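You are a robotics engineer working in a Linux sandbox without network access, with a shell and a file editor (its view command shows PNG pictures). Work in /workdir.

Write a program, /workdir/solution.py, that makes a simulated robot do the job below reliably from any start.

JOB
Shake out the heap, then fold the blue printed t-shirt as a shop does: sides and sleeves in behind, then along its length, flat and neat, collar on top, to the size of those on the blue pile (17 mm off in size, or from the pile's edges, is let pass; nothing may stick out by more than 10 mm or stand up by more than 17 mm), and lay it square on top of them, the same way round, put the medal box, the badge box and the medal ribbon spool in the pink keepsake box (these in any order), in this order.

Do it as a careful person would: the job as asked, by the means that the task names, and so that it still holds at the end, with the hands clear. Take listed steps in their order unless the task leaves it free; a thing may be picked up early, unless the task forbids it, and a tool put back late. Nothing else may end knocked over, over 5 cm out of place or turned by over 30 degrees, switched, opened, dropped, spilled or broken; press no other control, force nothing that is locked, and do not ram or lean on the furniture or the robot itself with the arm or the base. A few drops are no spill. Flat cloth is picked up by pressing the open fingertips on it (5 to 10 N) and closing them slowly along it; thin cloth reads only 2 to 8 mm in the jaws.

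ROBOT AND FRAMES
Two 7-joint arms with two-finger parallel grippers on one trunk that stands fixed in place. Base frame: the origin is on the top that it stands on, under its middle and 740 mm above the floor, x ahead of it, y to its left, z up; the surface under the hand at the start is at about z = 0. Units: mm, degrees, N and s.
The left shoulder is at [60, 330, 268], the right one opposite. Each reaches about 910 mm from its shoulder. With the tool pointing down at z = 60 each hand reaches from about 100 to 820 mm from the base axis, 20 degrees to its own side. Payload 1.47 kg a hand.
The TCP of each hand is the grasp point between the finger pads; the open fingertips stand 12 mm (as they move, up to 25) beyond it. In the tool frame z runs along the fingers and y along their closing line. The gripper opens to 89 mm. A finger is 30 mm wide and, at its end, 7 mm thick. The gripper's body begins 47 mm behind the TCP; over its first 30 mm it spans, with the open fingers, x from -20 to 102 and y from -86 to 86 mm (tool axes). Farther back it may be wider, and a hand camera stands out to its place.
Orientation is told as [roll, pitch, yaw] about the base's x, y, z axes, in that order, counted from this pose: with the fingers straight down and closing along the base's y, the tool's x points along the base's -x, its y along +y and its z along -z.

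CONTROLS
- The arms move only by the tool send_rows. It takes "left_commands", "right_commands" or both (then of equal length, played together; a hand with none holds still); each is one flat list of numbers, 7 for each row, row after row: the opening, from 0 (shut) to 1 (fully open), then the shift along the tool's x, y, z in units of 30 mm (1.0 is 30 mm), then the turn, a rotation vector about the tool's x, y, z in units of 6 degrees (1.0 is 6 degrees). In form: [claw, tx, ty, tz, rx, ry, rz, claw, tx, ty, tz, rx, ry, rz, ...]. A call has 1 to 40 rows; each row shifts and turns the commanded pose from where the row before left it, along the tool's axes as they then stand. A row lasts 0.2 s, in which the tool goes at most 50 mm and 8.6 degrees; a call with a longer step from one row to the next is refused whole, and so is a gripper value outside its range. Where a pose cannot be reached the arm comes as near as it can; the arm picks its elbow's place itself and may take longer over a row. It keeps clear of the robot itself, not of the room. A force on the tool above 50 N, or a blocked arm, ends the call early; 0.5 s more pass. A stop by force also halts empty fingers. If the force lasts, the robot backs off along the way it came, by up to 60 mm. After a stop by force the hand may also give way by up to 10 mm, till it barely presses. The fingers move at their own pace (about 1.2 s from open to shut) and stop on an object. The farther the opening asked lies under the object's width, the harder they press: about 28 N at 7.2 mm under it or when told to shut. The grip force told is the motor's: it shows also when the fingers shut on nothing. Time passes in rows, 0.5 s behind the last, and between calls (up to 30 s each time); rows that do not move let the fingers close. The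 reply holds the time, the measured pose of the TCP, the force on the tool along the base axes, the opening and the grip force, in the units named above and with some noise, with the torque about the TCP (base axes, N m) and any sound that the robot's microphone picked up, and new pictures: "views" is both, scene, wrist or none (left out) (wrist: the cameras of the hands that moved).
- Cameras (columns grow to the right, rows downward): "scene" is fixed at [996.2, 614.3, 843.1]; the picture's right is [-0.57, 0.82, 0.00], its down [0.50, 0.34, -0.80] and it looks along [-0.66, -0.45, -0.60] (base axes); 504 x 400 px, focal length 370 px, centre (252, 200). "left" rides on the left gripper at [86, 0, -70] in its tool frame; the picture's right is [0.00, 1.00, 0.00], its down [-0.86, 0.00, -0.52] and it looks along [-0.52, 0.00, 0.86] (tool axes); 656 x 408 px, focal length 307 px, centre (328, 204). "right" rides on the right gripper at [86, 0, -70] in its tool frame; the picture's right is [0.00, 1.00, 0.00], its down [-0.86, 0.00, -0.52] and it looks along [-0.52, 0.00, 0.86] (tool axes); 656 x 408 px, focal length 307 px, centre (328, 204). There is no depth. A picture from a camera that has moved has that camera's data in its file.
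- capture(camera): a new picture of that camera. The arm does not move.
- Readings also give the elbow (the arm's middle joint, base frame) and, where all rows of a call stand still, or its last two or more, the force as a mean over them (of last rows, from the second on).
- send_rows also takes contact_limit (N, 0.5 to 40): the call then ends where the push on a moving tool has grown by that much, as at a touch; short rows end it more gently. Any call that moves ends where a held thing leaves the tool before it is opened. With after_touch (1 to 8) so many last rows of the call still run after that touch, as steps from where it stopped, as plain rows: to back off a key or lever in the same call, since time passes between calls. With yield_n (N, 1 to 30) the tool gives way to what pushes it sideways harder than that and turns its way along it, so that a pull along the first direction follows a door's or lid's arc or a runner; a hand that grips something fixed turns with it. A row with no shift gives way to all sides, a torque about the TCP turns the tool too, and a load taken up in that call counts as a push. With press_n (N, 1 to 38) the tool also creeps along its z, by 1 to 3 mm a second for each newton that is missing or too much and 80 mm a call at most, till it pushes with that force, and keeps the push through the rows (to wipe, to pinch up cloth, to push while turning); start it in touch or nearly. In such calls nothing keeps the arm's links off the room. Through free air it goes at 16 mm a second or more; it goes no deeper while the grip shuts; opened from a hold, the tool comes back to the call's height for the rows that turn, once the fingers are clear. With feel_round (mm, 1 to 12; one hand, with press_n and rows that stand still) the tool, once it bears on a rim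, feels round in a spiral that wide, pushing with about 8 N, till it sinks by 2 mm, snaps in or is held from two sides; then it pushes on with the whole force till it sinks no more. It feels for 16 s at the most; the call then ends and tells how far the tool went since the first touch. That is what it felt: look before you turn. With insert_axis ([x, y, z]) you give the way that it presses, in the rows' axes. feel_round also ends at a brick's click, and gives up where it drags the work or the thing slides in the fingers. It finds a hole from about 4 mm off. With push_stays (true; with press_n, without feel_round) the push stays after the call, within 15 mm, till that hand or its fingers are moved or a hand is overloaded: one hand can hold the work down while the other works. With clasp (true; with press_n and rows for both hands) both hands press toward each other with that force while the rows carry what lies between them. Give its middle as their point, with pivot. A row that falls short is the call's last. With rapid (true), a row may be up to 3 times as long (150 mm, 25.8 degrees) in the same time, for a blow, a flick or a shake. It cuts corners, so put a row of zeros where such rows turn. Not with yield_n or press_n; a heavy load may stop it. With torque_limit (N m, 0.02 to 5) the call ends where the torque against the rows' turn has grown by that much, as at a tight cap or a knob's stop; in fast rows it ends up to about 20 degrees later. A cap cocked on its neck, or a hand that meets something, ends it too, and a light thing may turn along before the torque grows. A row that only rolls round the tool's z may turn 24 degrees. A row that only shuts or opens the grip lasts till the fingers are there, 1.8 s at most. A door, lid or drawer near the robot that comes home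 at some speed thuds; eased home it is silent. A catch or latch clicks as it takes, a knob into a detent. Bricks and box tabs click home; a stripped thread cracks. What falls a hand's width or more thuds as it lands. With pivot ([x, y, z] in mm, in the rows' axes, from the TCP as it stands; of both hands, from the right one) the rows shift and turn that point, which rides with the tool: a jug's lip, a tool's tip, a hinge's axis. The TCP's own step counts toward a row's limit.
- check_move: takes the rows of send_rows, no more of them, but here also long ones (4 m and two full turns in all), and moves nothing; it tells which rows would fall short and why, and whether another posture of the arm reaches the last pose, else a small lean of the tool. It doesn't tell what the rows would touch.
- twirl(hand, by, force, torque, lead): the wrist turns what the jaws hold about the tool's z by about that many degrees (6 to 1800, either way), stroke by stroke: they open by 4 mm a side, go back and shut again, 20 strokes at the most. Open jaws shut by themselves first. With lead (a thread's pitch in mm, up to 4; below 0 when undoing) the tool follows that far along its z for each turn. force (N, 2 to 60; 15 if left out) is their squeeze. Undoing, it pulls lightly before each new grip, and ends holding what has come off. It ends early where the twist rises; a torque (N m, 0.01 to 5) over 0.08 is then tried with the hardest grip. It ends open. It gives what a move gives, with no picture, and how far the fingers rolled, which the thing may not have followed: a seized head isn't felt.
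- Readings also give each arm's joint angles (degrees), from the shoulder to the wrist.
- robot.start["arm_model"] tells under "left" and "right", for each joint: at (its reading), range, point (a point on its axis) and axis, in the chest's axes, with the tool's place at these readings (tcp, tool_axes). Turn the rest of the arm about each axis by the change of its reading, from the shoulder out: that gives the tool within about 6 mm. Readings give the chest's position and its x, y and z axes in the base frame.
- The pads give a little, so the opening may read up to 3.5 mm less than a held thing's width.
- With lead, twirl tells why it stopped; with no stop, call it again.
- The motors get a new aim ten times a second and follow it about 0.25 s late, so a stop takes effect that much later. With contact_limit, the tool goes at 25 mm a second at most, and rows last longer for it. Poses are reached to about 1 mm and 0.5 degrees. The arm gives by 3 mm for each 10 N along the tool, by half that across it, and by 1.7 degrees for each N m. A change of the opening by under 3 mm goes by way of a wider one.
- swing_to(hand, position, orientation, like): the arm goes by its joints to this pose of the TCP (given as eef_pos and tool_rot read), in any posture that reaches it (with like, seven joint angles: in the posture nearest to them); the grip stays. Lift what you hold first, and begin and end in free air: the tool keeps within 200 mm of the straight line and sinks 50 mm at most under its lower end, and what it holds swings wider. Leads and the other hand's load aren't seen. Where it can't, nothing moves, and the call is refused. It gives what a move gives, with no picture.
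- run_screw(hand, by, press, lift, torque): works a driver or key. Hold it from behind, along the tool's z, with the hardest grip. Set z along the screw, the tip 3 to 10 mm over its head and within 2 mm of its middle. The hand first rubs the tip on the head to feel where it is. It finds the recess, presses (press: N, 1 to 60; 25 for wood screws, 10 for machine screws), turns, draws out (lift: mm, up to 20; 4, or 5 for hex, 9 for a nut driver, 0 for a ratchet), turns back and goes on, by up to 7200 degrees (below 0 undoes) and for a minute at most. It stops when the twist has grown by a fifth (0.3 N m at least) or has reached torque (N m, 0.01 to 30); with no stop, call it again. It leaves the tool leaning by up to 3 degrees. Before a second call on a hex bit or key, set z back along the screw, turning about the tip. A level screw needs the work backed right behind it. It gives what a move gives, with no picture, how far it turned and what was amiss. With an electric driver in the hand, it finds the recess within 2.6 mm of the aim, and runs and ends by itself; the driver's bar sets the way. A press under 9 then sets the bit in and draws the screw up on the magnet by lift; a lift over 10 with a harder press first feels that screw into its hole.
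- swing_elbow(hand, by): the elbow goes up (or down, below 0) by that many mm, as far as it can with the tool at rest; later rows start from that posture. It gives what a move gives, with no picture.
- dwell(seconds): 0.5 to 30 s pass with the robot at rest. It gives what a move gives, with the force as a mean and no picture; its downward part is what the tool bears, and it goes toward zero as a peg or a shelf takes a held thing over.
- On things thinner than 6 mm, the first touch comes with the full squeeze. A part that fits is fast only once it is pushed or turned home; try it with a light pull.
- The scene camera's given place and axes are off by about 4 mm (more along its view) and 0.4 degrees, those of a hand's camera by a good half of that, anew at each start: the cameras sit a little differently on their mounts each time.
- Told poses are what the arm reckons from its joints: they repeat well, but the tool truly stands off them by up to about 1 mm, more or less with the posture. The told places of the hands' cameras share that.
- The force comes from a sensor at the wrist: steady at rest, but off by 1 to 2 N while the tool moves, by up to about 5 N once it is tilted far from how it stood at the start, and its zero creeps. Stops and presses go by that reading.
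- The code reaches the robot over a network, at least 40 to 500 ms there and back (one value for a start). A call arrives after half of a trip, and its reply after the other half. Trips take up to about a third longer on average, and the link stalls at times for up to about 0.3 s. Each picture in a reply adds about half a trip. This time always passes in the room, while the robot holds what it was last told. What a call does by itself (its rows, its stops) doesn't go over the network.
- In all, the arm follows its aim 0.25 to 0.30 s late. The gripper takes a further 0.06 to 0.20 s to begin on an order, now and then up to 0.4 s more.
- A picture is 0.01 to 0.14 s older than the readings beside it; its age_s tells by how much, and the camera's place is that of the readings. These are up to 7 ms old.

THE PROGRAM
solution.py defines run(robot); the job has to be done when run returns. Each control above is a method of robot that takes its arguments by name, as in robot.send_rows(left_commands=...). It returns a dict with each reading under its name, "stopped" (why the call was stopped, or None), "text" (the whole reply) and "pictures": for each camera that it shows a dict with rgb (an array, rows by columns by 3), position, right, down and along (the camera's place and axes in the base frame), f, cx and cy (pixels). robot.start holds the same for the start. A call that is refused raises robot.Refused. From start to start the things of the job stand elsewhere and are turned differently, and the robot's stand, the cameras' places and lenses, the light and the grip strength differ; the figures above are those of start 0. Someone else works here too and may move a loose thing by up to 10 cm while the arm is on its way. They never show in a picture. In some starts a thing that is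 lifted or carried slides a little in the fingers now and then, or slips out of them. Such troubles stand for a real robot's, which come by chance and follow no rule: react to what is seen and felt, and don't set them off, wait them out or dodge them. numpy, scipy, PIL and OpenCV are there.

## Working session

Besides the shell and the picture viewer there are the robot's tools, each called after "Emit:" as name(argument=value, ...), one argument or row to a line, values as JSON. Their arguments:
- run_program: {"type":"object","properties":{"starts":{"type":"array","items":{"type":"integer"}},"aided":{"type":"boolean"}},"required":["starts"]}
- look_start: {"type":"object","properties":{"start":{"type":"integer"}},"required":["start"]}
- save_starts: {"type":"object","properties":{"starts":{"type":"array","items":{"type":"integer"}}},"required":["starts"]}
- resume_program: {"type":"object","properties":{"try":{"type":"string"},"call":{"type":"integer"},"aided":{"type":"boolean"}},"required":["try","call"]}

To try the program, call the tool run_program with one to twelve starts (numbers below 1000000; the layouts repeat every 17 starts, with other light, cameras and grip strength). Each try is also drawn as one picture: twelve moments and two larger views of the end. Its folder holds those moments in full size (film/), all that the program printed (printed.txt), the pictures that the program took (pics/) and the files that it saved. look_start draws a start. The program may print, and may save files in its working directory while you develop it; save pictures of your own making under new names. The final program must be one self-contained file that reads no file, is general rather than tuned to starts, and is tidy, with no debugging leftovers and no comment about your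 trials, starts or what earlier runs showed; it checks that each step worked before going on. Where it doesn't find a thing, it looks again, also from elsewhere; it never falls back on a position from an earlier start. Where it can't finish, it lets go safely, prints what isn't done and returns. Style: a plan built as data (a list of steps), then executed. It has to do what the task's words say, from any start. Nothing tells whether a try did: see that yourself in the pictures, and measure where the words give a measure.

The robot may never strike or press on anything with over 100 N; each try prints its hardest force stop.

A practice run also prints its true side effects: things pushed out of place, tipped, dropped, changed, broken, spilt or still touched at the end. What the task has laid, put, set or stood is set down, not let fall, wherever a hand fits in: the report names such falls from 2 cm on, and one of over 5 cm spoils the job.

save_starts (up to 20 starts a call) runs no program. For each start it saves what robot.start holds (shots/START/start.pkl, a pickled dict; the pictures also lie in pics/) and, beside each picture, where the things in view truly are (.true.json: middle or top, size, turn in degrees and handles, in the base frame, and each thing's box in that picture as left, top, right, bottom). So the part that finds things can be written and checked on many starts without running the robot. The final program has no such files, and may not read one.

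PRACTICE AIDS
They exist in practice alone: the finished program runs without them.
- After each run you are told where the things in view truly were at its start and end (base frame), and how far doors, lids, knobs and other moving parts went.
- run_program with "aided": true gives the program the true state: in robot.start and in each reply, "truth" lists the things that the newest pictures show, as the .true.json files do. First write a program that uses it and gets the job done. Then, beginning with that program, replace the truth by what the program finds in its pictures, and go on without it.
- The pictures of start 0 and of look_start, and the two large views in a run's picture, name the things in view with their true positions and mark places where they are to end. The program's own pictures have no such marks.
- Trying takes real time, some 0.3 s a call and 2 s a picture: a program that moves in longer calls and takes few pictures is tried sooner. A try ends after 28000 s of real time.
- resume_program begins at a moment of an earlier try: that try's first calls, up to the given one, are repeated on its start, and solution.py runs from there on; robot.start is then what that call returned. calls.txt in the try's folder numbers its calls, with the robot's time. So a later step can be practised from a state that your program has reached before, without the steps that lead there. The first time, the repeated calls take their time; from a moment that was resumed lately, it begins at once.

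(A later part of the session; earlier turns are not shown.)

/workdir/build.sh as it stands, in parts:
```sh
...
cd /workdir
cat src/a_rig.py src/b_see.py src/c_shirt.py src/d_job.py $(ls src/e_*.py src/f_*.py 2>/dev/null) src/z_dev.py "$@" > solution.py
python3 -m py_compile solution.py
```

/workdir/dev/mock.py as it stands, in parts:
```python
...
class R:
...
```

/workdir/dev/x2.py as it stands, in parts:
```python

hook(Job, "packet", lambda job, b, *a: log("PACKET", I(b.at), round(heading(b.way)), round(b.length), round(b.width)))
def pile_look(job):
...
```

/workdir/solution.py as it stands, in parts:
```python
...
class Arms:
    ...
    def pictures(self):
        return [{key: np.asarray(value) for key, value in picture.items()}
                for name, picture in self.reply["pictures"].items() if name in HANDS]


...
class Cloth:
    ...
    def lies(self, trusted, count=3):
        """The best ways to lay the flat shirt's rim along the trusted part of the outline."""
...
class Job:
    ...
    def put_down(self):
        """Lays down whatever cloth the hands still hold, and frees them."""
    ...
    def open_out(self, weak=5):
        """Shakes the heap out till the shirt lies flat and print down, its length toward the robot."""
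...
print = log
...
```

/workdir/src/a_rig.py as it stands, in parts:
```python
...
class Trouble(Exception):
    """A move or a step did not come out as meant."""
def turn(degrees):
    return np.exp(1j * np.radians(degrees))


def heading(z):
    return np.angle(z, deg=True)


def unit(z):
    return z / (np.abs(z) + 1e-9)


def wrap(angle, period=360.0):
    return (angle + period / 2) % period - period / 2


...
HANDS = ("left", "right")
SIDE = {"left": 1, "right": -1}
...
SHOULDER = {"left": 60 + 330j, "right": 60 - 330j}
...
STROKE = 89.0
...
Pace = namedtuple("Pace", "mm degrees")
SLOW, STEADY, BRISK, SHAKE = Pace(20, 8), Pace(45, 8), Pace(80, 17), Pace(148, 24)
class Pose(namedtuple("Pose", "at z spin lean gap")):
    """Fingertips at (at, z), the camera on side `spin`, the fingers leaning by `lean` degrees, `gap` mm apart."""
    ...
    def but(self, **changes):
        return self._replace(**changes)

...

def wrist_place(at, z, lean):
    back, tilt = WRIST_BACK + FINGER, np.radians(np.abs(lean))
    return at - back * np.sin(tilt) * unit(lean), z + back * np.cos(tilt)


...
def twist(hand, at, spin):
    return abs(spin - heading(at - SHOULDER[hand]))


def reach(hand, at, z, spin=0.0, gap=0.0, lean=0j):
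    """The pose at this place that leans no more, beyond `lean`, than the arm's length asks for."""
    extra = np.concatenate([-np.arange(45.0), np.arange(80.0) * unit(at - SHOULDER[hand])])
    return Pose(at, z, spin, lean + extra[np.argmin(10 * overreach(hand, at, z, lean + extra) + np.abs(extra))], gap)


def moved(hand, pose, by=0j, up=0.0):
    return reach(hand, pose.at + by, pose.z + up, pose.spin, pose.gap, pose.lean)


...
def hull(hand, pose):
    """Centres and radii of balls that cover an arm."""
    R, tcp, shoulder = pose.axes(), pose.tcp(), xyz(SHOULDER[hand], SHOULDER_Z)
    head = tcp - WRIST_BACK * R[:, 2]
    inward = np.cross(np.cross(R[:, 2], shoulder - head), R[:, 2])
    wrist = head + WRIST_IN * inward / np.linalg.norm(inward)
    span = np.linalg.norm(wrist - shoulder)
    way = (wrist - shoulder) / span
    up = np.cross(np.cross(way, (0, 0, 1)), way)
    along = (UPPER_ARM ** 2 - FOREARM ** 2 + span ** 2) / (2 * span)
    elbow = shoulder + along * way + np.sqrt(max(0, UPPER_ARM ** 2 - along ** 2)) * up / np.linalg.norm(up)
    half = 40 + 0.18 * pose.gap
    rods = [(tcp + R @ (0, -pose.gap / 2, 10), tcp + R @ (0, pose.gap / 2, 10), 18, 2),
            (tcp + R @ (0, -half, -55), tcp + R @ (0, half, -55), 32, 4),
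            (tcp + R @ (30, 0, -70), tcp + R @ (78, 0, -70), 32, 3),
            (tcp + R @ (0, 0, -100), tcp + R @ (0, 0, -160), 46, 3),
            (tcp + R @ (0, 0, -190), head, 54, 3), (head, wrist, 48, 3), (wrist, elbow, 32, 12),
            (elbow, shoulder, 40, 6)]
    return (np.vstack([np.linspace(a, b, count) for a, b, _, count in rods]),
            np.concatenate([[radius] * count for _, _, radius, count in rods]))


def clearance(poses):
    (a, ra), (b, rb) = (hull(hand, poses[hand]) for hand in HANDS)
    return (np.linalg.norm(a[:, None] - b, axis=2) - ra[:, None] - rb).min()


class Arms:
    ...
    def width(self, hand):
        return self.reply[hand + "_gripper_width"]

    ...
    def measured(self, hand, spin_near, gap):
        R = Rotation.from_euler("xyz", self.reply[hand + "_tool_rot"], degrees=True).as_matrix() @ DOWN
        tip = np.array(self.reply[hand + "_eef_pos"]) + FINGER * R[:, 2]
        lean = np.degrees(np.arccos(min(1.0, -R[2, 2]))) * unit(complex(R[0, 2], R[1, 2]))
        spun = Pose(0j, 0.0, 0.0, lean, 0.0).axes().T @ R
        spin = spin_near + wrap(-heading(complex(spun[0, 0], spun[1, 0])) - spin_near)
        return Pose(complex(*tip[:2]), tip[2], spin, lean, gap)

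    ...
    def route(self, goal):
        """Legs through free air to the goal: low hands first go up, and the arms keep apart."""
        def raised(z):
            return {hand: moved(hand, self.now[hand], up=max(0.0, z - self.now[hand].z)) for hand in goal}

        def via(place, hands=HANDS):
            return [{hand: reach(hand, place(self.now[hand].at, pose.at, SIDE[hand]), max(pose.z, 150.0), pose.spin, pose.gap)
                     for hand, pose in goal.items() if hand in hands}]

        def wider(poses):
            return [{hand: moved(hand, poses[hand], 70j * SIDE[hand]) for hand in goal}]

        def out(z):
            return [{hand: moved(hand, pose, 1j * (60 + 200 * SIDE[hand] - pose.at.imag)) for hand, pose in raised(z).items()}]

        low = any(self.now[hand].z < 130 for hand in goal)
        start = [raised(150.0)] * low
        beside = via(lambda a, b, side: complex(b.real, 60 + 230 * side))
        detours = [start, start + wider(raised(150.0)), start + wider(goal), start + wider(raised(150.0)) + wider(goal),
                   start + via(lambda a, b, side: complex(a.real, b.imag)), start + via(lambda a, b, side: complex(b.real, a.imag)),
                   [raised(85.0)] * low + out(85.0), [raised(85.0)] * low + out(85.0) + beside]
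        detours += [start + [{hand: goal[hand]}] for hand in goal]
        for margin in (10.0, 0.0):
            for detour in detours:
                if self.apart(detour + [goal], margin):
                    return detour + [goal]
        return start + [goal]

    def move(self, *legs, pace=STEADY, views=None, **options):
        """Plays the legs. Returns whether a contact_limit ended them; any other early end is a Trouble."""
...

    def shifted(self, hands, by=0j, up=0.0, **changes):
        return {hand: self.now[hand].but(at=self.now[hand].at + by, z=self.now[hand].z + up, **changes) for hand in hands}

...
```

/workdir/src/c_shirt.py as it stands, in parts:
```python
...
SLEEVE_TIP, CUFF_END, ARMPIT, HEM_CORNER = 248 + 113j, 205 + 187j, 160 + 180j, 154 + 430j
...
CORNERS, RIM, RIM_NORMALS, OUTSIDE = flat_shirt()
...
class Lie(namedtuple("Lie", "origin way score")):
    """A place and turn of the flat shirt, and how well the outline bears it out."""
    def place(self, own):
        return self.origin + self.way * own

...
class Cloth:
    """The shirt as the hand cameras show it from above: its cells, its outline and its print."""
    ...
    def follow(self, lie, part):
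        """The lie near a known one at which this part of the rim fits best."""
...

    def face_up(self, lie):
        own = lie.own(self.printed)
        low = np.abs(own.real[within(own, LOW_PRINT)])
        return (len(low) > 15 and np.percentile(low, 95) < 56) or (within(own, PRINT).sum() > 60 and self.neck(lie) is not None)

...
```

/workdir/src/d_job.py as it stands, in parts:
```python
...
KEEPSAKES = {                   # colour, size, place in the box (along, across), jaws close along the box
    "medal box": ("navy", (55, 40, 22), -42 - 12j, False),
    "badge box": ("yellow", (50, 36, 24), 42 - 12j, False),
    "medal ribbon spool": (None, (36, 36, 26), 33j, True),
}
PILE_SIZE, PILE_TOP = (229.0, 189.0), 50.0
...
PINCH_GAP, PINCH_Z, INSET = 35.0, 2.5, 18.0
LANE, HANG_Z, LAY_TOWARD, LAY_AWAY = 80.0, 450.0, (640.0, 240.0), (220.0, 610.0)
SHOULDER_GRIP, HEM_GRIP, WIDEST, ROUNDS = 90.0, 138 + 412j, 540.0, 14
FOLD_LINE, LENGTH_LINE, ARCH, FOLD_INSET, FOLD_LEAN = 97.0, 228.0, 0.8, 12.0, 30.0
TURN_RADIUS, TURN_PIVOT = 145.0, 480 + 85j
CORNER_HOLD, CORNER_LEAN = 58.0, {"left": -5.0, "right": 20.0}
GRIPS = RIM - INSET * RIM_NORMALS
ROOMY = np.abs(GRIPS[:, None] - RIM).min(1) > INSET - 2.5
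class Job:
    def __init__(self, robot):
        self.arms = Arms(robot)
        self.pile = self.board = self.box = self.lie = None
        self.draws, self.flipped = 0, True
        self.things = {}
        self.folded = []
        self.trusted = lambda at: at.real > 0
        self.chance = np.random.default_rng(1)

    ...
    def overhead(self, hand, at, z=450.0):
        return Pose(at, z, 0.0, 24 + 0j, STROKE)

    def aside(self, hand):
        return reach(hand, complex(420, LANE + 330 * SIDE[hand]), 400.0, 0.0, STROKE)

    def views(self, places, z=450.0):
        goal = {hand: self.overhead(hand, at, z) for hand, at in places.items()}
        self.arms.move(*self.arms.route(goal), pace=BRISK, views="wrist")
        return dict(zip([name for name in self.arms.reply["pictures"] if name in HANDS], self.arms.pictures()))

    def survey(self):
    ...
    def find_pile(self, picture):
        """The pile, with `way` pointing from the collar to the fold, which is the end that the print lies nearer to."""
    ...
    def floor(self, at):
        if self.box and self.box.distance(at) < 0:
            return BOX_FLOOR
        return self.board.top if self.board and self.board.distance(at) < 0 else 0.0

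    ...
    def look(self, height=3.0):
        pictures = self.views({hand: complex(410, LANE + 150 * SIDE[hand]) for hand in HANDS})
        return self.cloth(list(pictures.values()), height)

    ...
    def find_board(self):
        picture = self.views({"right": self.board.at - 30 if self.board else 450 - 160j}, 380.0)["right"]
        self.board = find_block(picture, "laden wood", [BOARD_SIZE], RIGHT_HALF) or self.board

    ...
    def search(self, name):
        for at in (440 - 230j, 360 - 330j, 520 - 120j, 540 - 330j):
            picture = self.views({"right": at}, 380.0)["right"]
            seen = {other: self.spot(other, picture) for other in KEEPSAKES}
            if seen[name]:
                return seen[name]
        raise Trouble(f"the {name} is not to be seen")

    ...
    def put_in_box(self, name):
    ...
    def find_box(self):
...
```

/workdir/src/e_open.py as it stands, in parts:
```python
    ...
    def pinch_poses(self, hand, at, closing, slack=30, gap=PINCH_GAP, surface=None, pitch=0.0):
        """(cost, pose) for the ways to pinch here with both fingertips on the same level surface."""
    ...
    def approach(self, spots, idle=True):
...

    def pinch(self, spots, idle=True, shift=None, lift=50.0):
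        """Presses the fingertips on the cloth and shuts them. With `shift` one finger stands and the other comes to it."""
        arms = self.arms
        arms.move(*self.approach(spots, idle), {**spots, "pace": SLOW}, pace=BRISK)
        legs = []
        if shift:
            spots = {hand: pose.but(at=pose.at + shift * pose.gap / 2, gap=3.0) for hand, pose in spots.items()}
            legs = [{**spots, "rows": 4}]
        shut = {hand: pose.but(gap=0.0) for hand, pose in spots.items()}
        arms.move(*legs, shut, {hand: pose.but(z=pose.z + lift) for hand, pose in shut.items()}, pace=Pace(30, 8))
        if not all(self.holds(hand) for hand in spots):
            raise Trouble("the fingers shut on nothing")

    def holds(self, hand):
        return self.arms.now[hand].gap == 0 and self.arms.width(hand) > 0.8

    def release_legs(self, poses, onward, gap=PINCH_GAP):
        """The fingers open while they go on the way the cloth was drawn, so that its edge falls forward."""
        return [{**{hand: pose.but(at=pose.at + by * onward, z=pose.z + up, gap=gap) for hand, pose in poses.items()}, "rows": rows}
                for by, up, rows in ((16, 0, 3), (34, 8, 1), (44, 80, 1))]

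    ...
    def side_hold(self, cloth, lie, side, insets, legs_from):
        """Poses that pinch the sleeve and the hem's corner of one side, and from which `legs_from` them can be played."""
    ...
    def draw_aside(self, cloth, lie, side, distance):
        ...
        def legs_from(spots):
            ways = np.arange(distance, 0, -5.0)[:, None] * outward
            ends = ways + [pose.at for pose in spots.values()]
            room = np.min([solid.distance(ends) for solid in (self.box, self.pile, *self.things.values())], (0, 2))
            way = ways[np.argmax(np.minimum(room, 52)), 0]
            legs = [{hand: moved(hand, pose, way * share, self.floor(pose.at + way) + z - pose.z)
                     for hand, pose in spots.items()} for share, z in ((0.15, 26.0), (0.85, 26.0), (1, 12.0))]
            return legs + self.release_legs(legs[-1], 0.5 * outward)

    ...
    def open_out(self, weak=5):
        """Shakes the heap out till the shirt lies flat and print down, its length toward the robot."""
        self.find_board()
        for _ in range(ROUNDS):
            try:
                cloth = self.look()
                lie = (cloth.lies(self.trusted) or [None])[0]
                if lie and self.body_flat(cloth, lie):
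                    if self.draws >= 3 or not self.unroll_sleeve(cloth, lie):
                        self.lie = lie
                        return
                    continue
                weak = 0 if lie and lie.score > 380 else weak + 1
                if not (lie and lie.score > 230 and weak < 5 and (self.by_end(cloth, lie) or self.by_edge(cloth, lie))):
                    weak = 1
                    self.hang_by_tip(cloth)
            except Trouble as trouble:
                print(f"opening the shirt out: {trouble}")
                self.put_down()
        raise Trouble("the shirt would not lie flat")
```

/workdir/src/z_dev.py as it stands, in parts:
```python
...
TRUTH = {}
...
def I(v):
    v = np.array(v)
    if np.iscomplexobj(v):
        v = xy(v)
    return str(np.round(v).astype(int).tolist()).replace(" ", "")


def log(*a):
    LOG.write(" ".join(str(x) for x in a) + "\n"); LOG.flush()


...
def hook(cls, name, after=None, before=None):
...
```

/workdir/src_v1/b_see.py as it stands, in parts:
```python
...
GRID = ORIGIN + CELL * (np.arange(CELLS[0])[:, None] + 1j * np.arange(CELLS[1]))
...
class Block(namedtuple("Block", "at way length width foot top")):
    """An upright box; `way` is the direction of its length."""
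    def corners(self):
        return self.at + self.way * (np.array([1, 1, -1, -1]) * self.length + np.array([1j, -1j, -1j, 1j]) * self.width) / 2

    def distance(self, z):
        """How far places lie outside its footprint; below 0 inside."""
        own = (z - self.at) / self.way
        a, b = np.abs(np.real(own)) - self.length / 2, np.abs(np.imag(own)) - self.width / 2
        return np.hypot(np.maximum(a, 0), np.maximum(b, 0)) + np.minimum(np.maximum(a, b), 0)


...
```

```bash
cd /workdir && grep -v "check" runs/012_start3/log.txt | cut -c1-260 | head -24; cat runs/012_start3/solution.py | grep -n "def side_hold" -A22 | head -40; python3 - <<'EOF'
import cv2,numpy as np,glob
a=cv2.imread('runs/012_start3/film/11_183s.png');print(a.shape)
b=cv2.imread(sorted(glob.glob('runs/012_start3/top*.png'))[0])
a=cv2.resize(a,None,fx=1.8,fy=1.8,interpolation=cv2.INTER_CUBIC);b=cv2.resize(b,None,fx=1.3,fy=1.3)
h=max(a.shape[0],b.shape[0]);p=lambda i:np.pad(i,((0,h-i.shape[0]),(0,0),(0,0)))
cv2.imwrite('dev/v.png',np.hstack([p(a),p(b)]))
EOF
```

```text
Wed Dec 23 15:54:38 2026
  #1 survey:633 t127 w755 |l [459,401,452] F[0,0,0] g88.9 e-44 |r [460,-229,454] F[0,-1,0] g88.9 e-36 
  #2 find_board:680 t130 w759 |r [496,-175,403] F[0,-1,0] g88.9 e0 
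  #3 look:670 t132 w763 |l [400,230,472] F[0,0,0] g88.9 e-55 |r [400,-69,474] F[0,-1,0] g88.9 e-21 
LOOK 1 call 3 area 119332 own [[262,-18,9],[245,260,14],[492,323,1],[502,-61,14]] neck [589,94,2] top 27.0 open 0.8
LIE [(429, 86), (346, 100), (262, 25)] [587,100] down beyond 19 neck [[44,-11],[-54,-6]] hem 382 ext [[164,146],[224,177],[153,153],[153,162],[153,8]]
PINCH hang_from l [545,216] z2 spin 84 lean 0 own [112,50] r [521,-10] z2 spin 84 lean 0 own [-114,58]
  #5 pinch:823 t137 w785 |l [546,215,28] F[0,0,0] g35.3 e220 |r [521,-9,28] F[0,0,0] g34.9 e258 
  #6 pinch:829 t143 w854 |l [546,215,77] F[0,0,-1] g4.0 e193 |r [521,-9,77] F[0,1,0] g2.9 e239 
  #7 spread:911 t146 w876 |l [470,160,476] F[0,0,0] g4.0 e109 |r [470,-59,476] F[0,0,0] g2.9 e159 
  #8 spread:917 t148 w898 |l [470,160,475] F[0,0,0] g4.0 e111 |r [470,-59,476] F[0,0,0] g2.9 e160 
  #9 spread:920 t153 w951 |l [612,211,40] F[0,0,0] g4.0 e254 |r [610,-10,40] F[0,0,0] g2.9 e300 
  #10 let_go:839 t155 w966 |l [655,211,120] F[0,0,0] g34.9 e255 |r [653,-10,120] F[0,0,0] g35.3 e303 
  #11 look:670 t158 w972 |l [402,230,472] F[0,0,0] g88.6 e-60 |r [399,-70,474] F[0,0,0] g88.9 e-16 
LOOK 2 call 11 area 129172 own [[247,-57,13],[247,242,11],[567,319,1],[519,-56,19]] neck [636,101,2] top 29.0 open 0.87
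LIE [(654, 90), (388, -178), (383, 0)] [670,98] down beyond 0 neck [[57,26],[-44,24]] hem 432 ext [[168,139],[223,187],[155,153],[157,155],[156,160]]
PINCH draw_aside l [263,-43] z7 spin 0 lean 18 own [-138,408] r [542,-66] z2 spin 0 lean 0 own [-163,130]
  #13 pinch:823 t163 w991 |l [259,-45,30] F[0,0,0] g34.9 e149 |r [542,-66,28] F[0,0,1] g35.3 e256 
  #14 pinch:829 t169 w1057 |l [258,-45,47] F[0,0,0] g2.9 e135 |r [542,-65,45] F[0,0,0] g4.3 e248 
  #15 draw_aside:1059 t171 w1079 |l [260,-206,37] F[0,0,1] g2.9 e194 |r [543,-228,46] F[0,0,0] g4.3 e217 
  #16 let_go:839 t173 w1098 |l [260,-225,67] F[0,0,0] g34.6 e188 |r [542,-246,90] F[0,1,0] g34.6 e188  !! left hand out of reach, approached as far as the arm can: row 5 (row 5: the arm would meet the other arm; short by 15.0 mm and 0.0 degrees)
opening the shirt out: a pose was out of reach
  #17 put_down:849 t174 w1104 |l [260,-225,72] F[0,0,0] g34.6 e187 |r [543,-247,132] F[0,1,0] g34.6 e166  !! left hand out of reach, approached as far as the arm can: row 1 (row 1: the arm would meet the other arm; short by 47.0 mm and 0.0 degrees)
laying the shirt down: a pose was out of reach
1029:    def side_hold(self, cloth, lie, side, insets, legs_from):
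1030-        """Poses that pinch the sleeve and the hem's corner of one side, and from which `legs_from` them can be played."""
1031-        ends = []
1032-        for heights, inset in zip((sorted(range(115, 180, 15), key=lambda v: -cloth.extent(lie, side, v)), range(408, 320, -14)), insets):
1033-            ends.append([lie.place(complex(side * (cloth.extent(lie, side, v) - inset), v)) for v in heights])
1034-        outer = "left" if (side * lie.way).imag > 0 else "right"
1035-        for far in (outer, OTHER[outer]):
1036-            spots = {}
1037-            for hand, places in zip((OTHER[far], far), sorted(ends, key=lambda places: places[0].real)):
1038-                pitch = 18.0 if hand != far and far == outer else 0.0
1039-                ways = [pose for at in places for _, pose in self.pinch_poses(hand, at, lie.way, 0, pitch=pitch) if abs(pose.spin) < 90]
1040-                spots.update({hand: pose for pose in ways[:1]})
1041-            if len(spots) == 2 and self.arms.can(self.approach(spots) + [spots] + legs_from(spots)):
1042-                return spots
1043-        raise Trouble("the shirt's side cannot be pinched")
1044-
1045-    def draw_aside(self, cloth, lie, side, distance):
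1046-        """Draws the shirt along the table by one side, which unrolls a sleeve that is tucked under on the other."""
1047-        outward = side * lie.way
1048-
1049-        def legs_from(spots):
1050-            ways = np.arange(distance, 0, -5.0)[:, None] * outward
1051-            ends = ways + [pose.at for pose in spots.values()]
(400, 640, 3)
```

View /workdir/dev/v.png

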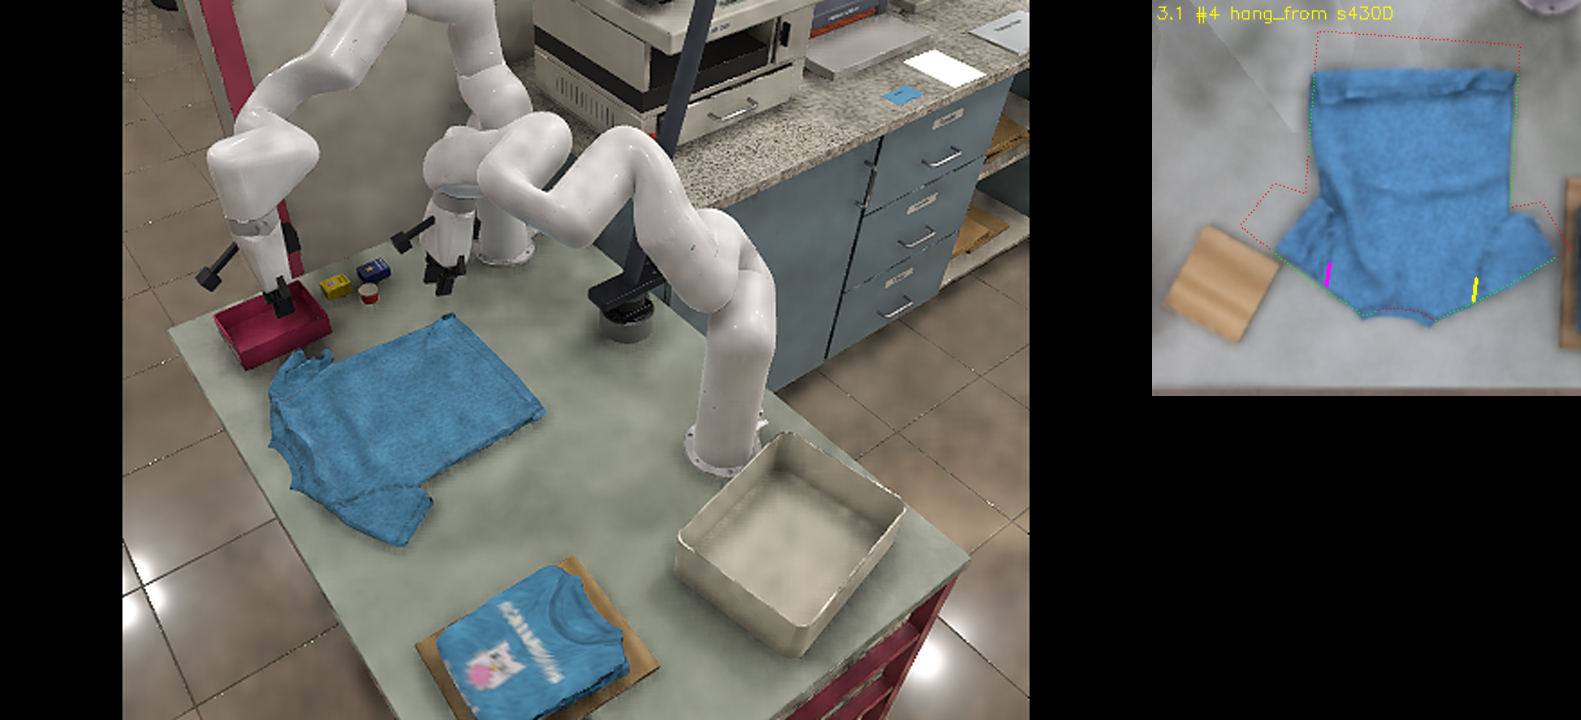

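```bash
cd /workdir && cat dev/synth.py dev/g.py dev/ld.py && python3 - <<'EOF'
import re
p='src/a_rig.py'; s=open(p).read()
s=s.replace("(elbow, shoulder, 40, 6)]","(elbow, shoulder, 72, 6)]")
s=s.replace('''def wrist_place(at, z, lean):''','''def pressing(pose):
    """The pose lowered by as much as the fingertips draw back at its opening."""
    return pose.but(z=pose.z - np.interp(pose.gap, (35, 44, 62, 89), (0, 1.3, 4.3, 12.6)))


def wrist_place(at, z, lean):''')
s=s.replace('''                   [raised(85.0)] * low + out(85.0), [raised(85.0)] * low + out(85.0) + beside]''','''                   [raised(85.0)] * low + out(85.0), [raised(85.0)] * low + out(85.0) + beside, wider(raised(60.0))]''')
s=s.replace('''    def shifted(self, hands''','''    def take_bearings(self, hand):
        self.now[hand] = self.measured(hand, self.now[hand].spin, self.now[hand].gap)

    def shifted(self, hands''')
open(p,'w').write(s)

p='src/d_job.py'; s=open(p).read()
s=s.replace("(220.0, 610.0)","(205.0, 595.0)")
s=s.replace('''FOLD_LINE, LENGTH_LINE, ARCH, FOLD_INSET, FOLD_LEAN = 97.0, 228.0, 0.8, 12.0, 30.0
TURN_RADIUS, TURN_PIVOT = 145.0, 480 + 85j
CORNER_HOLD, CORNER_LEAN = 58.0, {"left": -5.0, "right": 20.0}
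''','''FOLD_LINE, LENGTH_LINE, ARCH, FOLD_LEAN = 91.0, 237.0, 0.8, 30.0
TURNING_PLACE, LONGEST_REACH = 410 + 105j, 912.0
CORNER_HOLD, CORNER_LEAN, ALL_LAYERS = 66.0, {"left": -2.0, "right": 8.0}, 4.8
''')
s=s.replace("self.pile = self.board = self.box = self.lie = None","self.pile = self.board = self.box = self.lie = self.packet = None")
open(p,'w').write(s)

p='src/e_open.py'; s=open(p).read()
old=s[s.index("        arms.move(*self.approach(spots, idle), {**spots"):s.index("        if not all(self.holds(hand) for hand in spots):\n            raise Trouble(\"the fingers shut")]
new='''
        def closed_to(share):
            return {hand: pressing(pose.but(at=pose.at + shift * share * pose.gap / 2, gap=pose.gap * (1 - share)))
                    for hand, pose in spots.items()}

        arms.move(*self.approach(spots, idle), {**closed_to(0), "pace": SLOW}, pace=BRISK)
        slowly = [{**closed_to(share), "rows": 2} for share in (0.3, 0.6, 0.92) if shift]
        arms.move(*slowly, closed_to(1), {hand: pose.but(z=pose.z + lift) for hand, pose in closed_to(1).items()}, pace=Pace(30, 8))
'''
s=s.replace(old,new).replace("def pinch(self, spots, idle=True, shift=None, lift=50.0):","def pinch(self, spots, idle=True, shift=0j, lift=50.0):")
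s=s.replace('''            legs = [{hand: moved(hand, pose, way * share, self.floor(pose.at + way) + z - pose.z)
                     for hand, pose in spots.items()} for share, z in ((0.15, 26.0), (0.85, 26.0), (1, 12.0))]''','''            middle = np.mean([pose.at for pose in spots.values()])
            legs = [{hand: moved(hand, pose, way * share + 4 * unit(pose.at - middle), self.floor(pose.at + way) + z - pose.z)
                     for hand, pose in spots.items()} for share, z in ((0.15, 26.0), (0.85, 26.0), (1, 12.0))]''')
s=s.replace('''        self.find_board()
        for _ in range(ROUNDS):''','''        self.find_board()
        self.folded, self.draws = [], 0
        for _ in range(ROUNDS):''')
open(p,'w').write(s)
EOF
cat > src/f_fold.py <<'EOF'

    # ------------------------------------------------------------ folding

    def arch(self, spots, inward, line, end_z):
        """Legs that carry pinched cloth over a fold line, which goes through the place `line`, and let it go."""
        legs = []
        for angle in np.linspace(0, np.pi, 9)[1:]:
            leg = {}
            for hand, pose in spots.items():
                radius = ((line - pose.at) / inward).real
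                z = max(pose.z + 12, ARCH * radius * np.sin(angle) + end_z * angle / np.pi)
                leg[hand] = reach(hand, pose.at + inward * radius * (1 - np.cos(angle)), z, pose.spin, 0.0,
                                  pose.lean - inward * FOLD_LEAN * angle / np.pi)
            legs.append(leg)
        return legs + self.release_legs(legs[-1], 0.6 * inward, 20.0)

    def carry_over(self, held, inward, line, end_z):
        legs = self.arch(held, inward, line, end_z)
        self.arms.move(*legs[:-3], pace=Pace(30, 8))
        if not all(self.holds(hand) for hand in held):
            raise Trouble("the cloth slipped from a hand")
        self.arms.move(*legs[-3:])

    def fold_side(self, hand):
        """Folds in the side, with its sleeve, that lies toward this hand."""
        cloth = self.look()
        lie = self.lie = cloth.follow(self.lie, (np.abs(RIM.real) < 85) | ~np.isin(np.sign(RIM.real), self.folded))
        if lie.score < 300:
            raise Trouble("the shirt no longer lies flat")
        side = SIDE[hand] * np.sign(lie.way.imag)
        inward, line = -side * lie.way, lie.place(side * FOLD_LINE)
        spots = self.side_hold(cloth, lie, side, (18.0, 8.0), lambda spots: self.arch(spots, inward, line, 14.0))
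        self.pinch(spots, shift=inward, lift=12.0)
        held = self.arms.shifted(HANDS, up=-12.0)
        sleeve = min(HANDS, key=lambda hand: lie.own(held[hand].at).imag)
        droop = np.clip(lie.own(held[sleeve].at).imag - SLEEVE_TIP.imag, 0, 18)
        held[sleeve] = held[sleeve].but(at=held[sleeve].at - 1j * lie.way * droop)
        self.carry_over(held, inward, line, 14.0)
        self.folded.append(side)

    def measure(self, cloth, way, length, slack):
        """Takes the folded shirt as a block that points about this way from its collar, and checks its size and edges."""
        self.packet = cloth.block(way)
        beyond = self.packet.distance(cloth.line).max()
        if max(abs(self.packet.length - length), abs(self.packet.width - PILE_SIZE[1]), beyond) > slack:
            raise Trouble(f"the folded shirt is {self.packet.length:.0f} by {self.packet.width:.0f} mm, and {beyond:.0f} mm stick out")
        return self.packet

    def end_pinch(self, hand, at, closing, gap):
        """The pose that pinches here with the camera on the hand's own side."""
        ways = [pose for _, pose in self.pinch_poses(hand, at, closing, 0, gap, self.floor(at))]
        if not ways:
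            raise Trouble("the shirt's end cannot be pinched")
        return min(ways, key=lambda pose: abs(pose.spin - 90 * SIDE[hand]))

    def fold_length(self):
        """Folds the hem up to the shoulders."""
        strip = self.measure(self.look(8.0), 1j * self.lie.way, HEM_CORNER.imag, 30)
        leftward = 1j * strip.way * np.sign(strip.way.real)
        spots = {}
        for hand in HANDS:
            outward = SIDE[hand] * leftward
            pose = self.end_pinch(hand, strip.at + strip.way * (strip.length / 2 - 12) + 64 * outward, strip.way, PINCH_GAP)
            spots[hand] = pose.but(lean=pose.lean - 6 * outward, z=pose.z + 1)
        self.pinch(spots, shift=-strip.way, lift=12.0)
        self.carry_over(self.arms.shifted(HANDS, up=-12.0), -strip.way, strip.at + strip.way * (LENGTH_LINE - strip.length / 2), 24.0)

    # ------------------------------------------------------------ onto the pile

    def slide(self, to, swing, floor, push):
        """Presses the open fingertips on the middle of the folded shirt, and so slides and turns it."""
        arms, at = self.arms, self.packet.at
        spins = wrap(heading(self.packet.way), 90) + np.arange(-180, 181, 90)
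        spin = min(spins, key=lambda spin: max(twist("left", at, spin), twist("left", to, spin + swing)))
        first, last = (pressing(reach("left", place, floor + 12, angle, STROKE)) for place, angle in ((at, spin), (to, spin + swing)))
        arms.move(*self.approach({"left": first}), {"left": first, "pace": SLOW}, pace=BRISK)
        arms.move({"rows": 4}, {"left": last, "rows": 3}, {"rows": 2}, pace=Pace(12, 7), press_n=push)
        arms.move(arms.shifted(["left"], up=90), {"rows": 2})
        arms.take_bearings("left")

    def turn_round(self):
        """Turns the folded shirt on the table till it lies the other way round than the pile, as it is laid over onto it."""
        way = self.packet.way
        for _ in range(4):
            cloth = self.look(10.0)
            packet = self.measure(cloth, way, PILE_SIZE[0], 30)
            swing = heading(-self.pile.way / packet.way)
            if abs(swing) < 32 and abs(packet.way.imag) < 0.4:
                return cloth
            swing = heading(-1 / packet.way)
            self.slide(TURNING_PLACE, 1.05 * swing, 0.0, 5.0)
            way = -1
        raise Trouble("the folded shirt would not be turned")

    def take_corners(self):
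        """Pinches all layers at both corners of the open end: the outer fingers stand on the table and come to the inner."""
        for deeper in (0.0, 1.0, 2.0):
            cloth = self.turn_round()
            packet, spots = self.packet, {}
            out, hem = -packet.way, 2 * packet.length - HEM_CORNER.imag + 16
            own = (cloth.line - packet.at) / out
            for hand in HANDS:
                across = CORNER_HOLD * SIDE[hand]
                edge = np.median(own.real[(own.real > 0) & (np.abs(own.imag - across) < 14)]) - 3
                gap = np.clip(edge - packet.length / 2 + hem + 20 + 4 * deeper, 45, 78)
                pose = self.end_pinch(hand, packet.at + out * complex(edge - gap / 2, across), out, gap)
                spots[hand] = pose.but(lean=out * complex(-np.degrees(5 / gap), CORNER_LEAN[hand]),
                                       z=self.floor(pose.at) + 2.5 - deeper + abs(CORNER_LEAN[hand]) / 5)
            self.pinch(spots, shift=-out, lift=20.0)
            if min(self.arms.width(hand) for hand in HANDS) > ALL_LAYERS or deeper == 2:
                return
            self.arms.move(*self.collar_release(self.arms.shifted(HANDS, up=-10.0), out))

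    def collar_release(self, poses, onward):
        return [{**{hand: pose.but(at=pose.at + by * onward, z=pose.z + up, gap=30.0) for hand, pose in poses.items()}, "rows": rows}
                for by, up, rows in ((14, 0, 3), (70, 0, 3), (82, 8, 1), (86, 80, 1))]

    def stack(self):
        """Lifts the folded shirt by its open end and lays it over onto the pile, fold first."""
        arms = self.arms
        self.pile = self.find_pile(self.views({"left": self.pile.at - 30}, 400.0)["left"]) or self.pile
        self.take_corners()
        pile, packet, held = self.pile, self.packet, arms.shifted(HANDS)
        middle, swing = (held["left"].at + held["right"].at) / 2, heading(-pile.way / packet.way)
        hang = packet.length / 2 - ((middle - packet.at) / packet.way).real

        def pair(at, z, swing=0.0, lean=0j):
            return {hand: reach(hand, at + (pose.at - middle) * turn(swing), z, pose.spin + swing, 0.0, pose.lean * turn(swing) + lean)
                    for hand, pose in held.items()}

        far, high = pile.at + pile.way * (pile.length / 2 + 4), PILE_TOP + hang + 45
        arm = pair(far, high, swing)["right"].at - SHOULDER["right"]
        far -= unit(arm) * max(0.0, abs(arm) - LONGEST_REACH)
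        up = [pair(middle + packet.way * hang * back, z) for back, z in ((0.12, 0.5 * hang), (0.5, 0.9 * hang), (0.8, high))]
        lifted = middle + packet.way * hang * 0.8
        over = [pair(lifted + (far - lifted) * share, high, swing * share) for share in (0.25, 0.5, 0.7, 0.85, 1)]
        arms.move(*up, *over, {"rows": 3}, pace=Pace(30, 8))
        if not all(self.holds(hand) for hand in HANDS):
            raise Trouble("the folded shirt slipped from a hand")
        down = [pair(far - pile.way * (hang + 2) * share, PILE_TOP + 16 + (hang - 16) * rise, swing, 25 * share * pile.way)
                for share, rise in ((0, 1.03), (0.1, 0.92), (0.4, 0.68), (0.7, 0.38), (0.92, 0.08), (1, 0))]
        arms.move(*down, pace=Pace(20, 8))
        arms.move(*self.collar_release(down[-1], -pile.way))

    def look_at_pile(self):
        self.arms.move(*self.arms.route({"right": self.aside("right")}), pace=BRISK)
        picture = self.views({"left": self.pile.at - 20}, 250.0)["left"]
        cloth = Cloth([picture], self.pile.distance(GRID) < 90, PILE_TOP + 12)
        if len(cloth.printed) < 200 or ((cloth.printed.mean() - self.pile.at) / self.pile.way).real < 0:
            raise Trouble("the shirt does not lie print up on the pile")
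        return self.measure(cloth, self.pile.way, PILE_SIZE[0], 40)

    def smooth_collar(self):
        """One fingertip holds the shirt down while the other strokes the shoulder out, on each side."""
        packet = self.look_at_pile()
        spin = wrap(heading(packet.way), 180) + 90
        for across in (62, -62):
            stand = packet.at + packet.way * complex(packet.length / 2 - 140, across)
            stroke = [{"left": pressing(Pose(stand - packet.way * gap / 2, PILE_TOP + 6.5, spin, 2 * packet.way, gap)), "rows": 2}
                      for gap in (6, 25, 44, 62, 76, 88)]
            self.arms.move(*self.approach(stroke[0] and {"left": stroke[0]["left"]}), {**stroke[0], "pace": SLOW}, pace=BRISK)
            self.arms.move(*stroke[1:], {"left": stroke[-1]["left"].but(z=PILE_TOP + 60)})

    def square_up(self):
        for _ in range(4):
            packet = self.look_at_pile()
            swing = heading(self.pile.way / packet.way)
            if abs(packet.at - self.pile.at) < 4 and abs(swing) < 2:
                return
            self.slide(self.pile.at, swing, PILE_TOP, 4.0)
        if self.pile.distance(self.look_at_pile().corners()).max() > 17:
            raise Trouble("the shirt would not lie square on the pile")
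EOF
python3 - <<'EOF'
p='/workdir/src/c_shirt.py'; s=open(p).read()
s=s.replace('''    def face_up(self, lie):''','''    def block(self, way):
        """The folded cloth as a block that points about this way, from the tips of its collar to its other end."""
        ways = way * turn(np.arange(-40, 40, 0.5))
        straight = np.exp(-(wrap(heading(self.normals / ways[:, None]), 90) / 6) ** 2)
        way = ways[np.argmax(straight.sum(1))]
        own = self.line / way
        facing = [own[(self.normals / (way * out)).real > 0.9] for out in (1, 1j, -1j)]
        end, left, right = np.median(facing[0].real), np.median(facing[1].imag), np.median(facing[2].imag)
        collar = np.mean([own.real[side * (own.imag - (left + right) / 2) > 0].min() for side in (1, -1)])
        return Block(way * complex(end + collar, left + right) / 2, way, end - collar, left - right, 0.0, 25.0)

    def face_up(self, lie):''')
open(p,'w').write(s)
p='/workdir/src/f_fold.py'; s=open(p).read()
s=s.replace('self.approach(stroke[0] and {"left": stroke[0]["left"]})','self.approach({"left": stroke[0]["left"]})')
open(p,'w').write(s)
p='/workdir/src/z_dev.py'; s=open(p).read()
s=s[:s.index('hook(Job, "packet"')]
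s+='''hook(Cloth, "block", lambda c, b, *a: log("BLOCK", I(b.at), round(heading(b.way)), round(b.length), round(b.width), "beyond", round(b.distance(c.line).max()), "widths", I([np.ptp(((c.line - b.at) / b.way).imag[np.abs(((c.line - b.at) / b.way).real - f * b.length) < 6]) for f in (-.35, -.15, .1, .4)])))
hook(Job, "slide", before=lambda job, *a: log("SLIDE", I(job.packet.at), *[I(v) for v in a]))


def truth():
    t = TRUTH.get("blue printed t-shirt")
    log("TRUTH", *([I(t["corners"]), "top", t["top_z"], "neck", I(t["neck"])] if t else []))


def stereo(job):
    job.arms.move(*job.arms.route({"right": job.aside("right")}), pace=BRISK)
    for d in (-20 + 70j, -20 - 70j):
        job.arms.move(*job.arms.route({"left": Pose(job.pile.at + d, 290.0, 0.0, 24 + 0j, STROKE)}), {"rows": 2}, pace=BRISK, views="wrist")
    log("STEREO", SPY.n, I(job.pile.at), round(heading(job.pile.way))); truth()
'''
open(p,'w').write(s)
EOF
```

```text
import sys,shutil,os
exec(''.join(open('/workdir/src/'+f).read() for f in ('a_rig.py','b_see.py','c_shirt.py')))
from ld import *
os.makedirs('/workdir/dev/syn',exist_ok=True)
for name,poly in dict(flat=CORNERS,strip=np.array([13j,54-2j,94+20j,94+430j,-94+430j,-94+20j,-54-2j]),pack=np.array([13j,54-2j,94+20j,94+228j,-94+228j,-94+20j,-54-2j])).items():
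  for h in HANDS:
    f=f'/workdir/runs/007_start15/pics/046_{h}'; p=pic(f+'.png'); im=p['rgb'].copy()
    m=ndi.binary_dilation(coloured(balanced(p),'shirt')&(ground(p,pixels(p),3.).imag<340),iterations=4); im[m]=(120,128,118)
    cv2.fillPoly(im,[np.int32(xy(project(p,xyz(190+100j-1j*turn(2)*poly,2.))))],(55,110,150))
    cv2.imwrite(f'/workdir/dev/syn/{name}_{h}.png',im[...,::-1]); shutil.copy(f+'.json',f'/workdir/dev/syn/{name}_{h}.json')
import sys,os,runpy; sys.path.insert(0,'/workdir/dev')
from ld import *
os.makedirs('/tmp/runs/x_start4',exist_ok=True); os.chdir('/tmp/runs/x_start4')
G=runpy.run_path('/workdir/solution.py'); G=G['Job'].__init__.__globals__
globals().update({k:v for k,v in G.items() if not k.startswith('__') and k!='print'})
import json,cv2,numpy as np,glob,sys
sys.path.insert(0,'/workdir/dev')
def pic(f):
    p={k:(np.array(v) if isinstance(v,list) else v) for k,v in json.load(open(f[:-4]+'.json')).items()}
    p['rgb']=cv2.imread(f)[...,::-1].copy(); return p
def sheet(ims,cols,out='/workdir/dev/v.png',sc=1):
    H=max(i.shape[0] for i in ims);W=max(i.shape[1] for i in ims)
    c=np.zeros((H*((len(ims)+cols-1)//cols),W*cols,3),np.uint8)
    for k,i in enumerate(ims): c[k//cols*H:k//cols*H+i.shape[0],k%cols*W:k%cols*W+i.shape[1]]=i
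    if sc!=1: c=cv2.resize(c,None,fx=sc,fy=sc,interpolation=cv2.INTER_AREA if sc<1 else cv2.INTER_CUBIC)
    cv2.imwrite(out,c[...,::-1])
def label(im,t):
    im=np.ascontiguousarray(im); cv2.putText(im,t,(3,16),0,0.55,(255,255,0),2); return imTraceback (most recent call last):
  File "<stdin>", line 19, in <module>
ValueError: substring not found
```

```bash
cd /workdir && cat >> src/z_dev.py <<'EOF'
hook(Cloth, "block", lambda c, b, *a: log("BLOCK", I(b.at), round(heading(b.way)), round(b.length), round(b.width), "beyond", round(b.distance(c.line).max()), "widths", I([np.ptp(((c.line - b.at) / b.way).imag[np.abs(((c.line - b.at) / b.way).real - f * b.length) < 6]) for f in (-.35, -.15, .1, .4)])))
hook(Job, "slide", before=lambda job, *a: log("SLIDE", I(job.packet.at), *[I(v) for v in a]))


def truth():
    t = TRUTH.get("blue printed t-shirt")
    log("TRUTH", *([I(t["corners"]), "top", t["top_z"], "neck", I(t["neck"])] if t else []))


def stereo(job):
    job.arms.move(*job.arms.route({"right": job.aside("right")}), pace=BRISK)
    for d in (-20 + 70j, -20 - 70j):
        job.arms.move(*job.arms.route({"left": Pose(job.pile.at + d, 290.0, 0.0, 24 + 0j, STROKE)}), {"rows": 2}, pace=BRISK, views="wrist")
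    log("STEREO", SPY.n, I(job.pile.at), round(heading(job.pile.way))); truth()
EOF
cat > src/g_plan.py <<'EOF'

    # ------------------------------------------------------------ starting over and ending

    def take_off_pile(self):
        """Lifts a badly laid shirt off the pile, for a fresh start."""
        arms = self.arms
        self.arms.move(*arms.route({"right": self.aside("right")}), pace=BRISK)
        ways = self.pinch_poses("left", self.pile.at - 40j * self.pile.way, self.pile.way, 45, 60.0, PILE_TOP + 2)
        spot = min(ways, key=lambda way: way[0])[1]
        self.pinch({"left": spot})
        arms.move({"left": reach("left", spot.at, 520.0, spot.spin)}, {"left": reach("left", complex(540, LANE), 520.0, spot.spin)})
        self.put_down()

    def shake_out(self):
        if self.on_pile:
            self.on_pile = False
            self.take_off_pile()
        self.open_out()

    def check_box(self):
        self.find_box()
        picture = self.arms.pictures()[0]
        for name in KEEPSAKES:
            thing = self.spot(name, picture) or self.search(name)
            if self.box.distance(thing.at) > 0:
                self.put_in_box(name)

    def withdraw(self):
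        self.arms.move(*self.arms.route({hand: self.aside(hand) for hand in HANDS}), pace=BRISK)

    def let_go_safely(self):
        for action in (self.release_keepsake if self.arms.width("right") > 15 else self.put_down, self.put_down, self.withdraw):
            try:
                action()
            except Trouble as trouble:
                print(f"letting go: {trouble}")


# A step that fails is followed by the step `back_to`, or else by itself, `tries` times at the most.
Step = namedtuple("Step", "name action arguments back_to tries", defaults=((), None, 3))
SHAKE_OUT = "shake the shirt out and lay it flat"
PLAN = [
    Step("find the pile and the keepsake box", Job.survey),
    *[Step(f"stand the {name} out of the shirt's way", Job.set_aside, (name,)) for name in KEEPSAKES],
    Step(SHAKE_OUT, Job.shake_out, tries=2),
    Step("fold one side in", Job.fold_side, ("left",), SHAKE_OUT),
    Step("fold the other side in", Job.fold_side, ("right",), SHAKE_OUT),
    Step("fold the shirt along its length", Job.fold_length, (), SHAKE_OUT),
    Step("lay the shirt on the pile", Job.stack, (), SHAKE_OUT),
    Step("smooth its collar", Job.smooth_collar, (), SHAKE_OUT),
    Step("square it with the pile", Job.square_up, (), SHAKE_OUT),
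    *[Step(f"put the {name} in the keepsake box", Job.put_in_box, (name,)) for name in KEEPSAKES],
    Step("see that all three lie in the box", Job.check_box),
    Step("draw the hands back", Job.withdraw),
]


def run(robot):
    job, names = Job(robot), [step.name for step in PLAN]
    failures, index = dict.fromkeys(names, 0), 0
    while index < len(PLAN):
        step = PLAN[index]
        try:
            step.action(job, *step.arguments)
            index += 1
        except Trouble as trouble:
            print(f"could not {step.name}: {trouble}")
            job.let_go_safely()
            failures[step.name] += 1
            if failures[step.name] == step.tries:
                print("Not done: " + "; ".join(names[index:]))
                return
            index = names.index(step.back_to or step.name)
    print("The job is done.")
EOF
python3 - <<'EOF'
p='/workdir/src/f_fold.py'; s=open(p).read()
s=s.replace('''        arms.move(*down, pace=Pace(20, 8))
''','''        self.on_pile = True
        arms.move(*down, pace=Pace(20, 8))
''')
open(p,'w').write(s)
p='/workdir/src/d_job.py'; s=open(p).read()
s=s.replace("self.draws, self.flipped = 0, True","self.draws, self.flipped, self.on_pile = 0, True, False")
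open(p,'w').write(s)
EOF
cat > build.sh <<'EOF'
#!/bin/sh
# build.sh [dev script]: with no argument the final program
cd /workdir
if [ $# -eq 0 ]; then cat src/[a-g]_*.py > solution.py; else cat src/[a-g]_*.py src/z_dev.py "$@" > solution.py; fi
python3 -m py_compile solution.py
EOF
cat > dev/e9.py <<'EOF'

@guarded
def run(robot):
    job = Job(robot); job.survey(); job.flipped = False
    job.lie = job.look().lies(job.trusted)[0]
    job.fold_side("left"); job.fold_side("right"); job.fold_length(); job.stack(); stereo(job)
    job.smooth_collar(); stereo(job); job.square_up(); stereo(job)
EOF
./build.sh dev/e9.py && python3 dev/mock.py 4 3 runs/014_start4/pics/119 runs/014_start4/pics/122 runs/014_start4/pics/122 runs/014_start4/pics/130 runs/014_start4/pics/138 runs/014_start4/pics/119 runs/014_start4/pics/145 runs/017_start4/pics/158 2>&1 | tail -5;  cut -c1-200 /tmp/runs/mock_start4/log.txt | tail -62
```

```text
ok, robot time 5.0
Wed Dec 23 18:27:42 2026
  #1 survey:661 t3 w0 |l [460,400,453] F[0,0,0] g88.8 e102 |r [460,-230,453] F[0,0,0] g88.8 e43 
  #2 look:698 t4 w1 |l [400,230,473] F[0,0,0] g88.8 e102 |r [400,-70,473] F[0,0,0] g88.8 e43 
LOOK 1 call 2 area 141644 own [[555,110,2],[482,93,1],[429,202,1],[531,32,1]] neck [383,126,2] top 113.0 open 0.2
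LIE [(941, -91), (694, -84), (495, -98)] [193,93] down beyond 0 neck [[51,3],[-54,12]] hem 428 ext [[188,169],[236,236],[159,149],[156,158],[149,154]]
  #3 look:698 t5 w1 |l [400,230,473] F[0,0,0] g88.8 e102 |r [400,-70,473] F[0,0,0] g88.8 e43 
LOOK 2 call 3 area 141644 own [[555,110,2],[482,93,1],[429,202,1],[531,32,1]] neck [383,126,2] top 113.0 open 0.2
LIE [(948, -91)] [193,93] down beyond 0 neck [[51,3],[-54,12]] hem 428 ext [[188,169],[237,236],[159,149],[156,158],[149,154]]
Traceback (most recent call last):
  File "/workdir/solution.py", line 1443, in run
    fn(SPY)
    ~~^^^^^
  File "/workdir/solution.py", line 1513, in run
    job.fold_side("left"); job.fold_side("right"); job.fold_length(); job.stack(); stereo(job)
    ~~~~~~~~~~~~~^^^^^^^^
  File "/workdir/solution.py", line 1172, in fold_side
    spots = self.side_hold(cloth, lie, side, (18.0, 8.0), lambda spots: self.arch(spots, inward, line, 14.0))
  File "/workdir/solution.py", line 1077, in side_hold
    raise Trouble("the shirt's side cannot be pinched")
<run_path>.Trouble: the shirt's side cannot be pinched

END t 5.0 wall 2
```

```bash
cd /workdir && cat > dev/plan.py <<'EOF'
"""planning check on ideal flat shirts"""
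from g import *
from mock import R
import json
def job_for(n):
    job=Job(R(n,[])); T={}
    for c in ('scene','left','right'):
        for t in json.load(open(f'/workdir/shots/{n}/pics/000_{c}.true.json'))['things']: T[t['name']+(str(int(t['centre'][2]>28)) if t['name'].startswith('folded') else '')]=t
    def B(k,l,w,top,d=90):
        t=T.get(k)
        return Block(complex(*t['centre'][:2]),turn([v for kk,v in t.items() if 'turn' in kk or 'yaw' in kk][0]+d),l,w,0,top) if t else Block(535-365j,1+0j,l,w,0,top)
    job.pile=B('folded blue t-shirt1',229,189,50,-90); job.box=B('pink keepsake box',170,130,45); job.board=B('keepsake board',140,130,8)
    for h in HANDS: job.arms.now[h]=job.overhead(h,complex(410,LANE+150*SIDE[h]))
    return job
class Flat(Cloth):
    def __init__(s,lie): s.line=lie.place(RIM)
if __name__=='__main__':
  for n in map(int,sys.argv[1:]):
    job=job_for(n); out=f'{n} pile {I(job.pile.at)}'
    for name,lie in (('near',Lie(193+90j,-1j,900)),('far',Lie(655+60j,1j,900))):
        for hand in HANDS:
            side=SIDE[hand]*np.sign(lie.way.imag); inward,line=-side*lie.way,lie.place(side*FOLD_LINE)
            f=lambda spots: job.arch(spots,inward,line,14.)
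            try:
                s=job.side_hold(Flat(lie),lie,side,(18.,8.),f); near=min(s,key=lambda h:s[h].at.real)
                out+=f" | {name}-{hand[0]} near={near[0]} {I([lie.own(p.at) for p in s.values()])} c{min(clearance(l) for l in [s]+f(s)):.0f}"
            except Trouble as t: out+=f' | {name}-{hand[0]} FAIL'
    print(out)
EOF
cd dev && python3 - <<'EOF'
from plan import *
job=job_for(4); lie=Lie(193+90j,-1j,900)
for nm,sp in dict(ok1={'left':Pose(604+233j,2,0,0j,35),'right':Pose(327+308j,7,0,18+0j,35)},ok2={'left':Pose(602+262j,100,0,0j,35),'right':Pose(296+334j,100,0,18+0j,35)},
  ok3={'right':Pose(586-190j,90,0,0j,35),'left':Pose(301-239j,90,0,18+0j,35)},bad={'right':Pose(542-246j,70,0,0j,35),'left':Pose(268-225j,55,0,18+0j,35)}).items():
    (a,ra),(b,rb)=(hull(h,sp[h]) for h in HANDS); d=np.linalg.norm(a[:,None]-b,axis=2)-ra[:,None]-rb; i,j=np.unravel_index(d.argmin(),d.shape)
    print(nm,round(d.min()),i,j,ra[i],rb[j],I(a[i]),I(b[j]))
EOF
python3 plan.py 0 4 6
```

```text
ok1 13 33 14 72 54 [138,316,356] [243,308,266]
ok2 -38 32 14 72 54 [151,319,421] [212,334,359]
ok3 -8 14 32 54 72 [217,-239,349] [150,-306,420]
bad 12 14 33 54 72 [184,-225,314] [108,-322,376]
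0 pile [496,473] | near-l FAIL | near-r near=l [[228,115],[147,408]] c50 | far-l near=r [[147,408],[228,115]] c24 | far-r near=r [[-147,408],[-213,145]] c66
4 pile [537,420] | near-l FAIL | near-r near=l [[228,115],[147,408]] c50 | far-l near=r [[147,408],[213,145]] c26 | far-r FAIL
6 pile [524,399] | near-l FAIL | near-r near=l [[228,115],[147,408]] c50 | far-l near=r [[147,408],[198,175]] c28 | far-r FAIL
```

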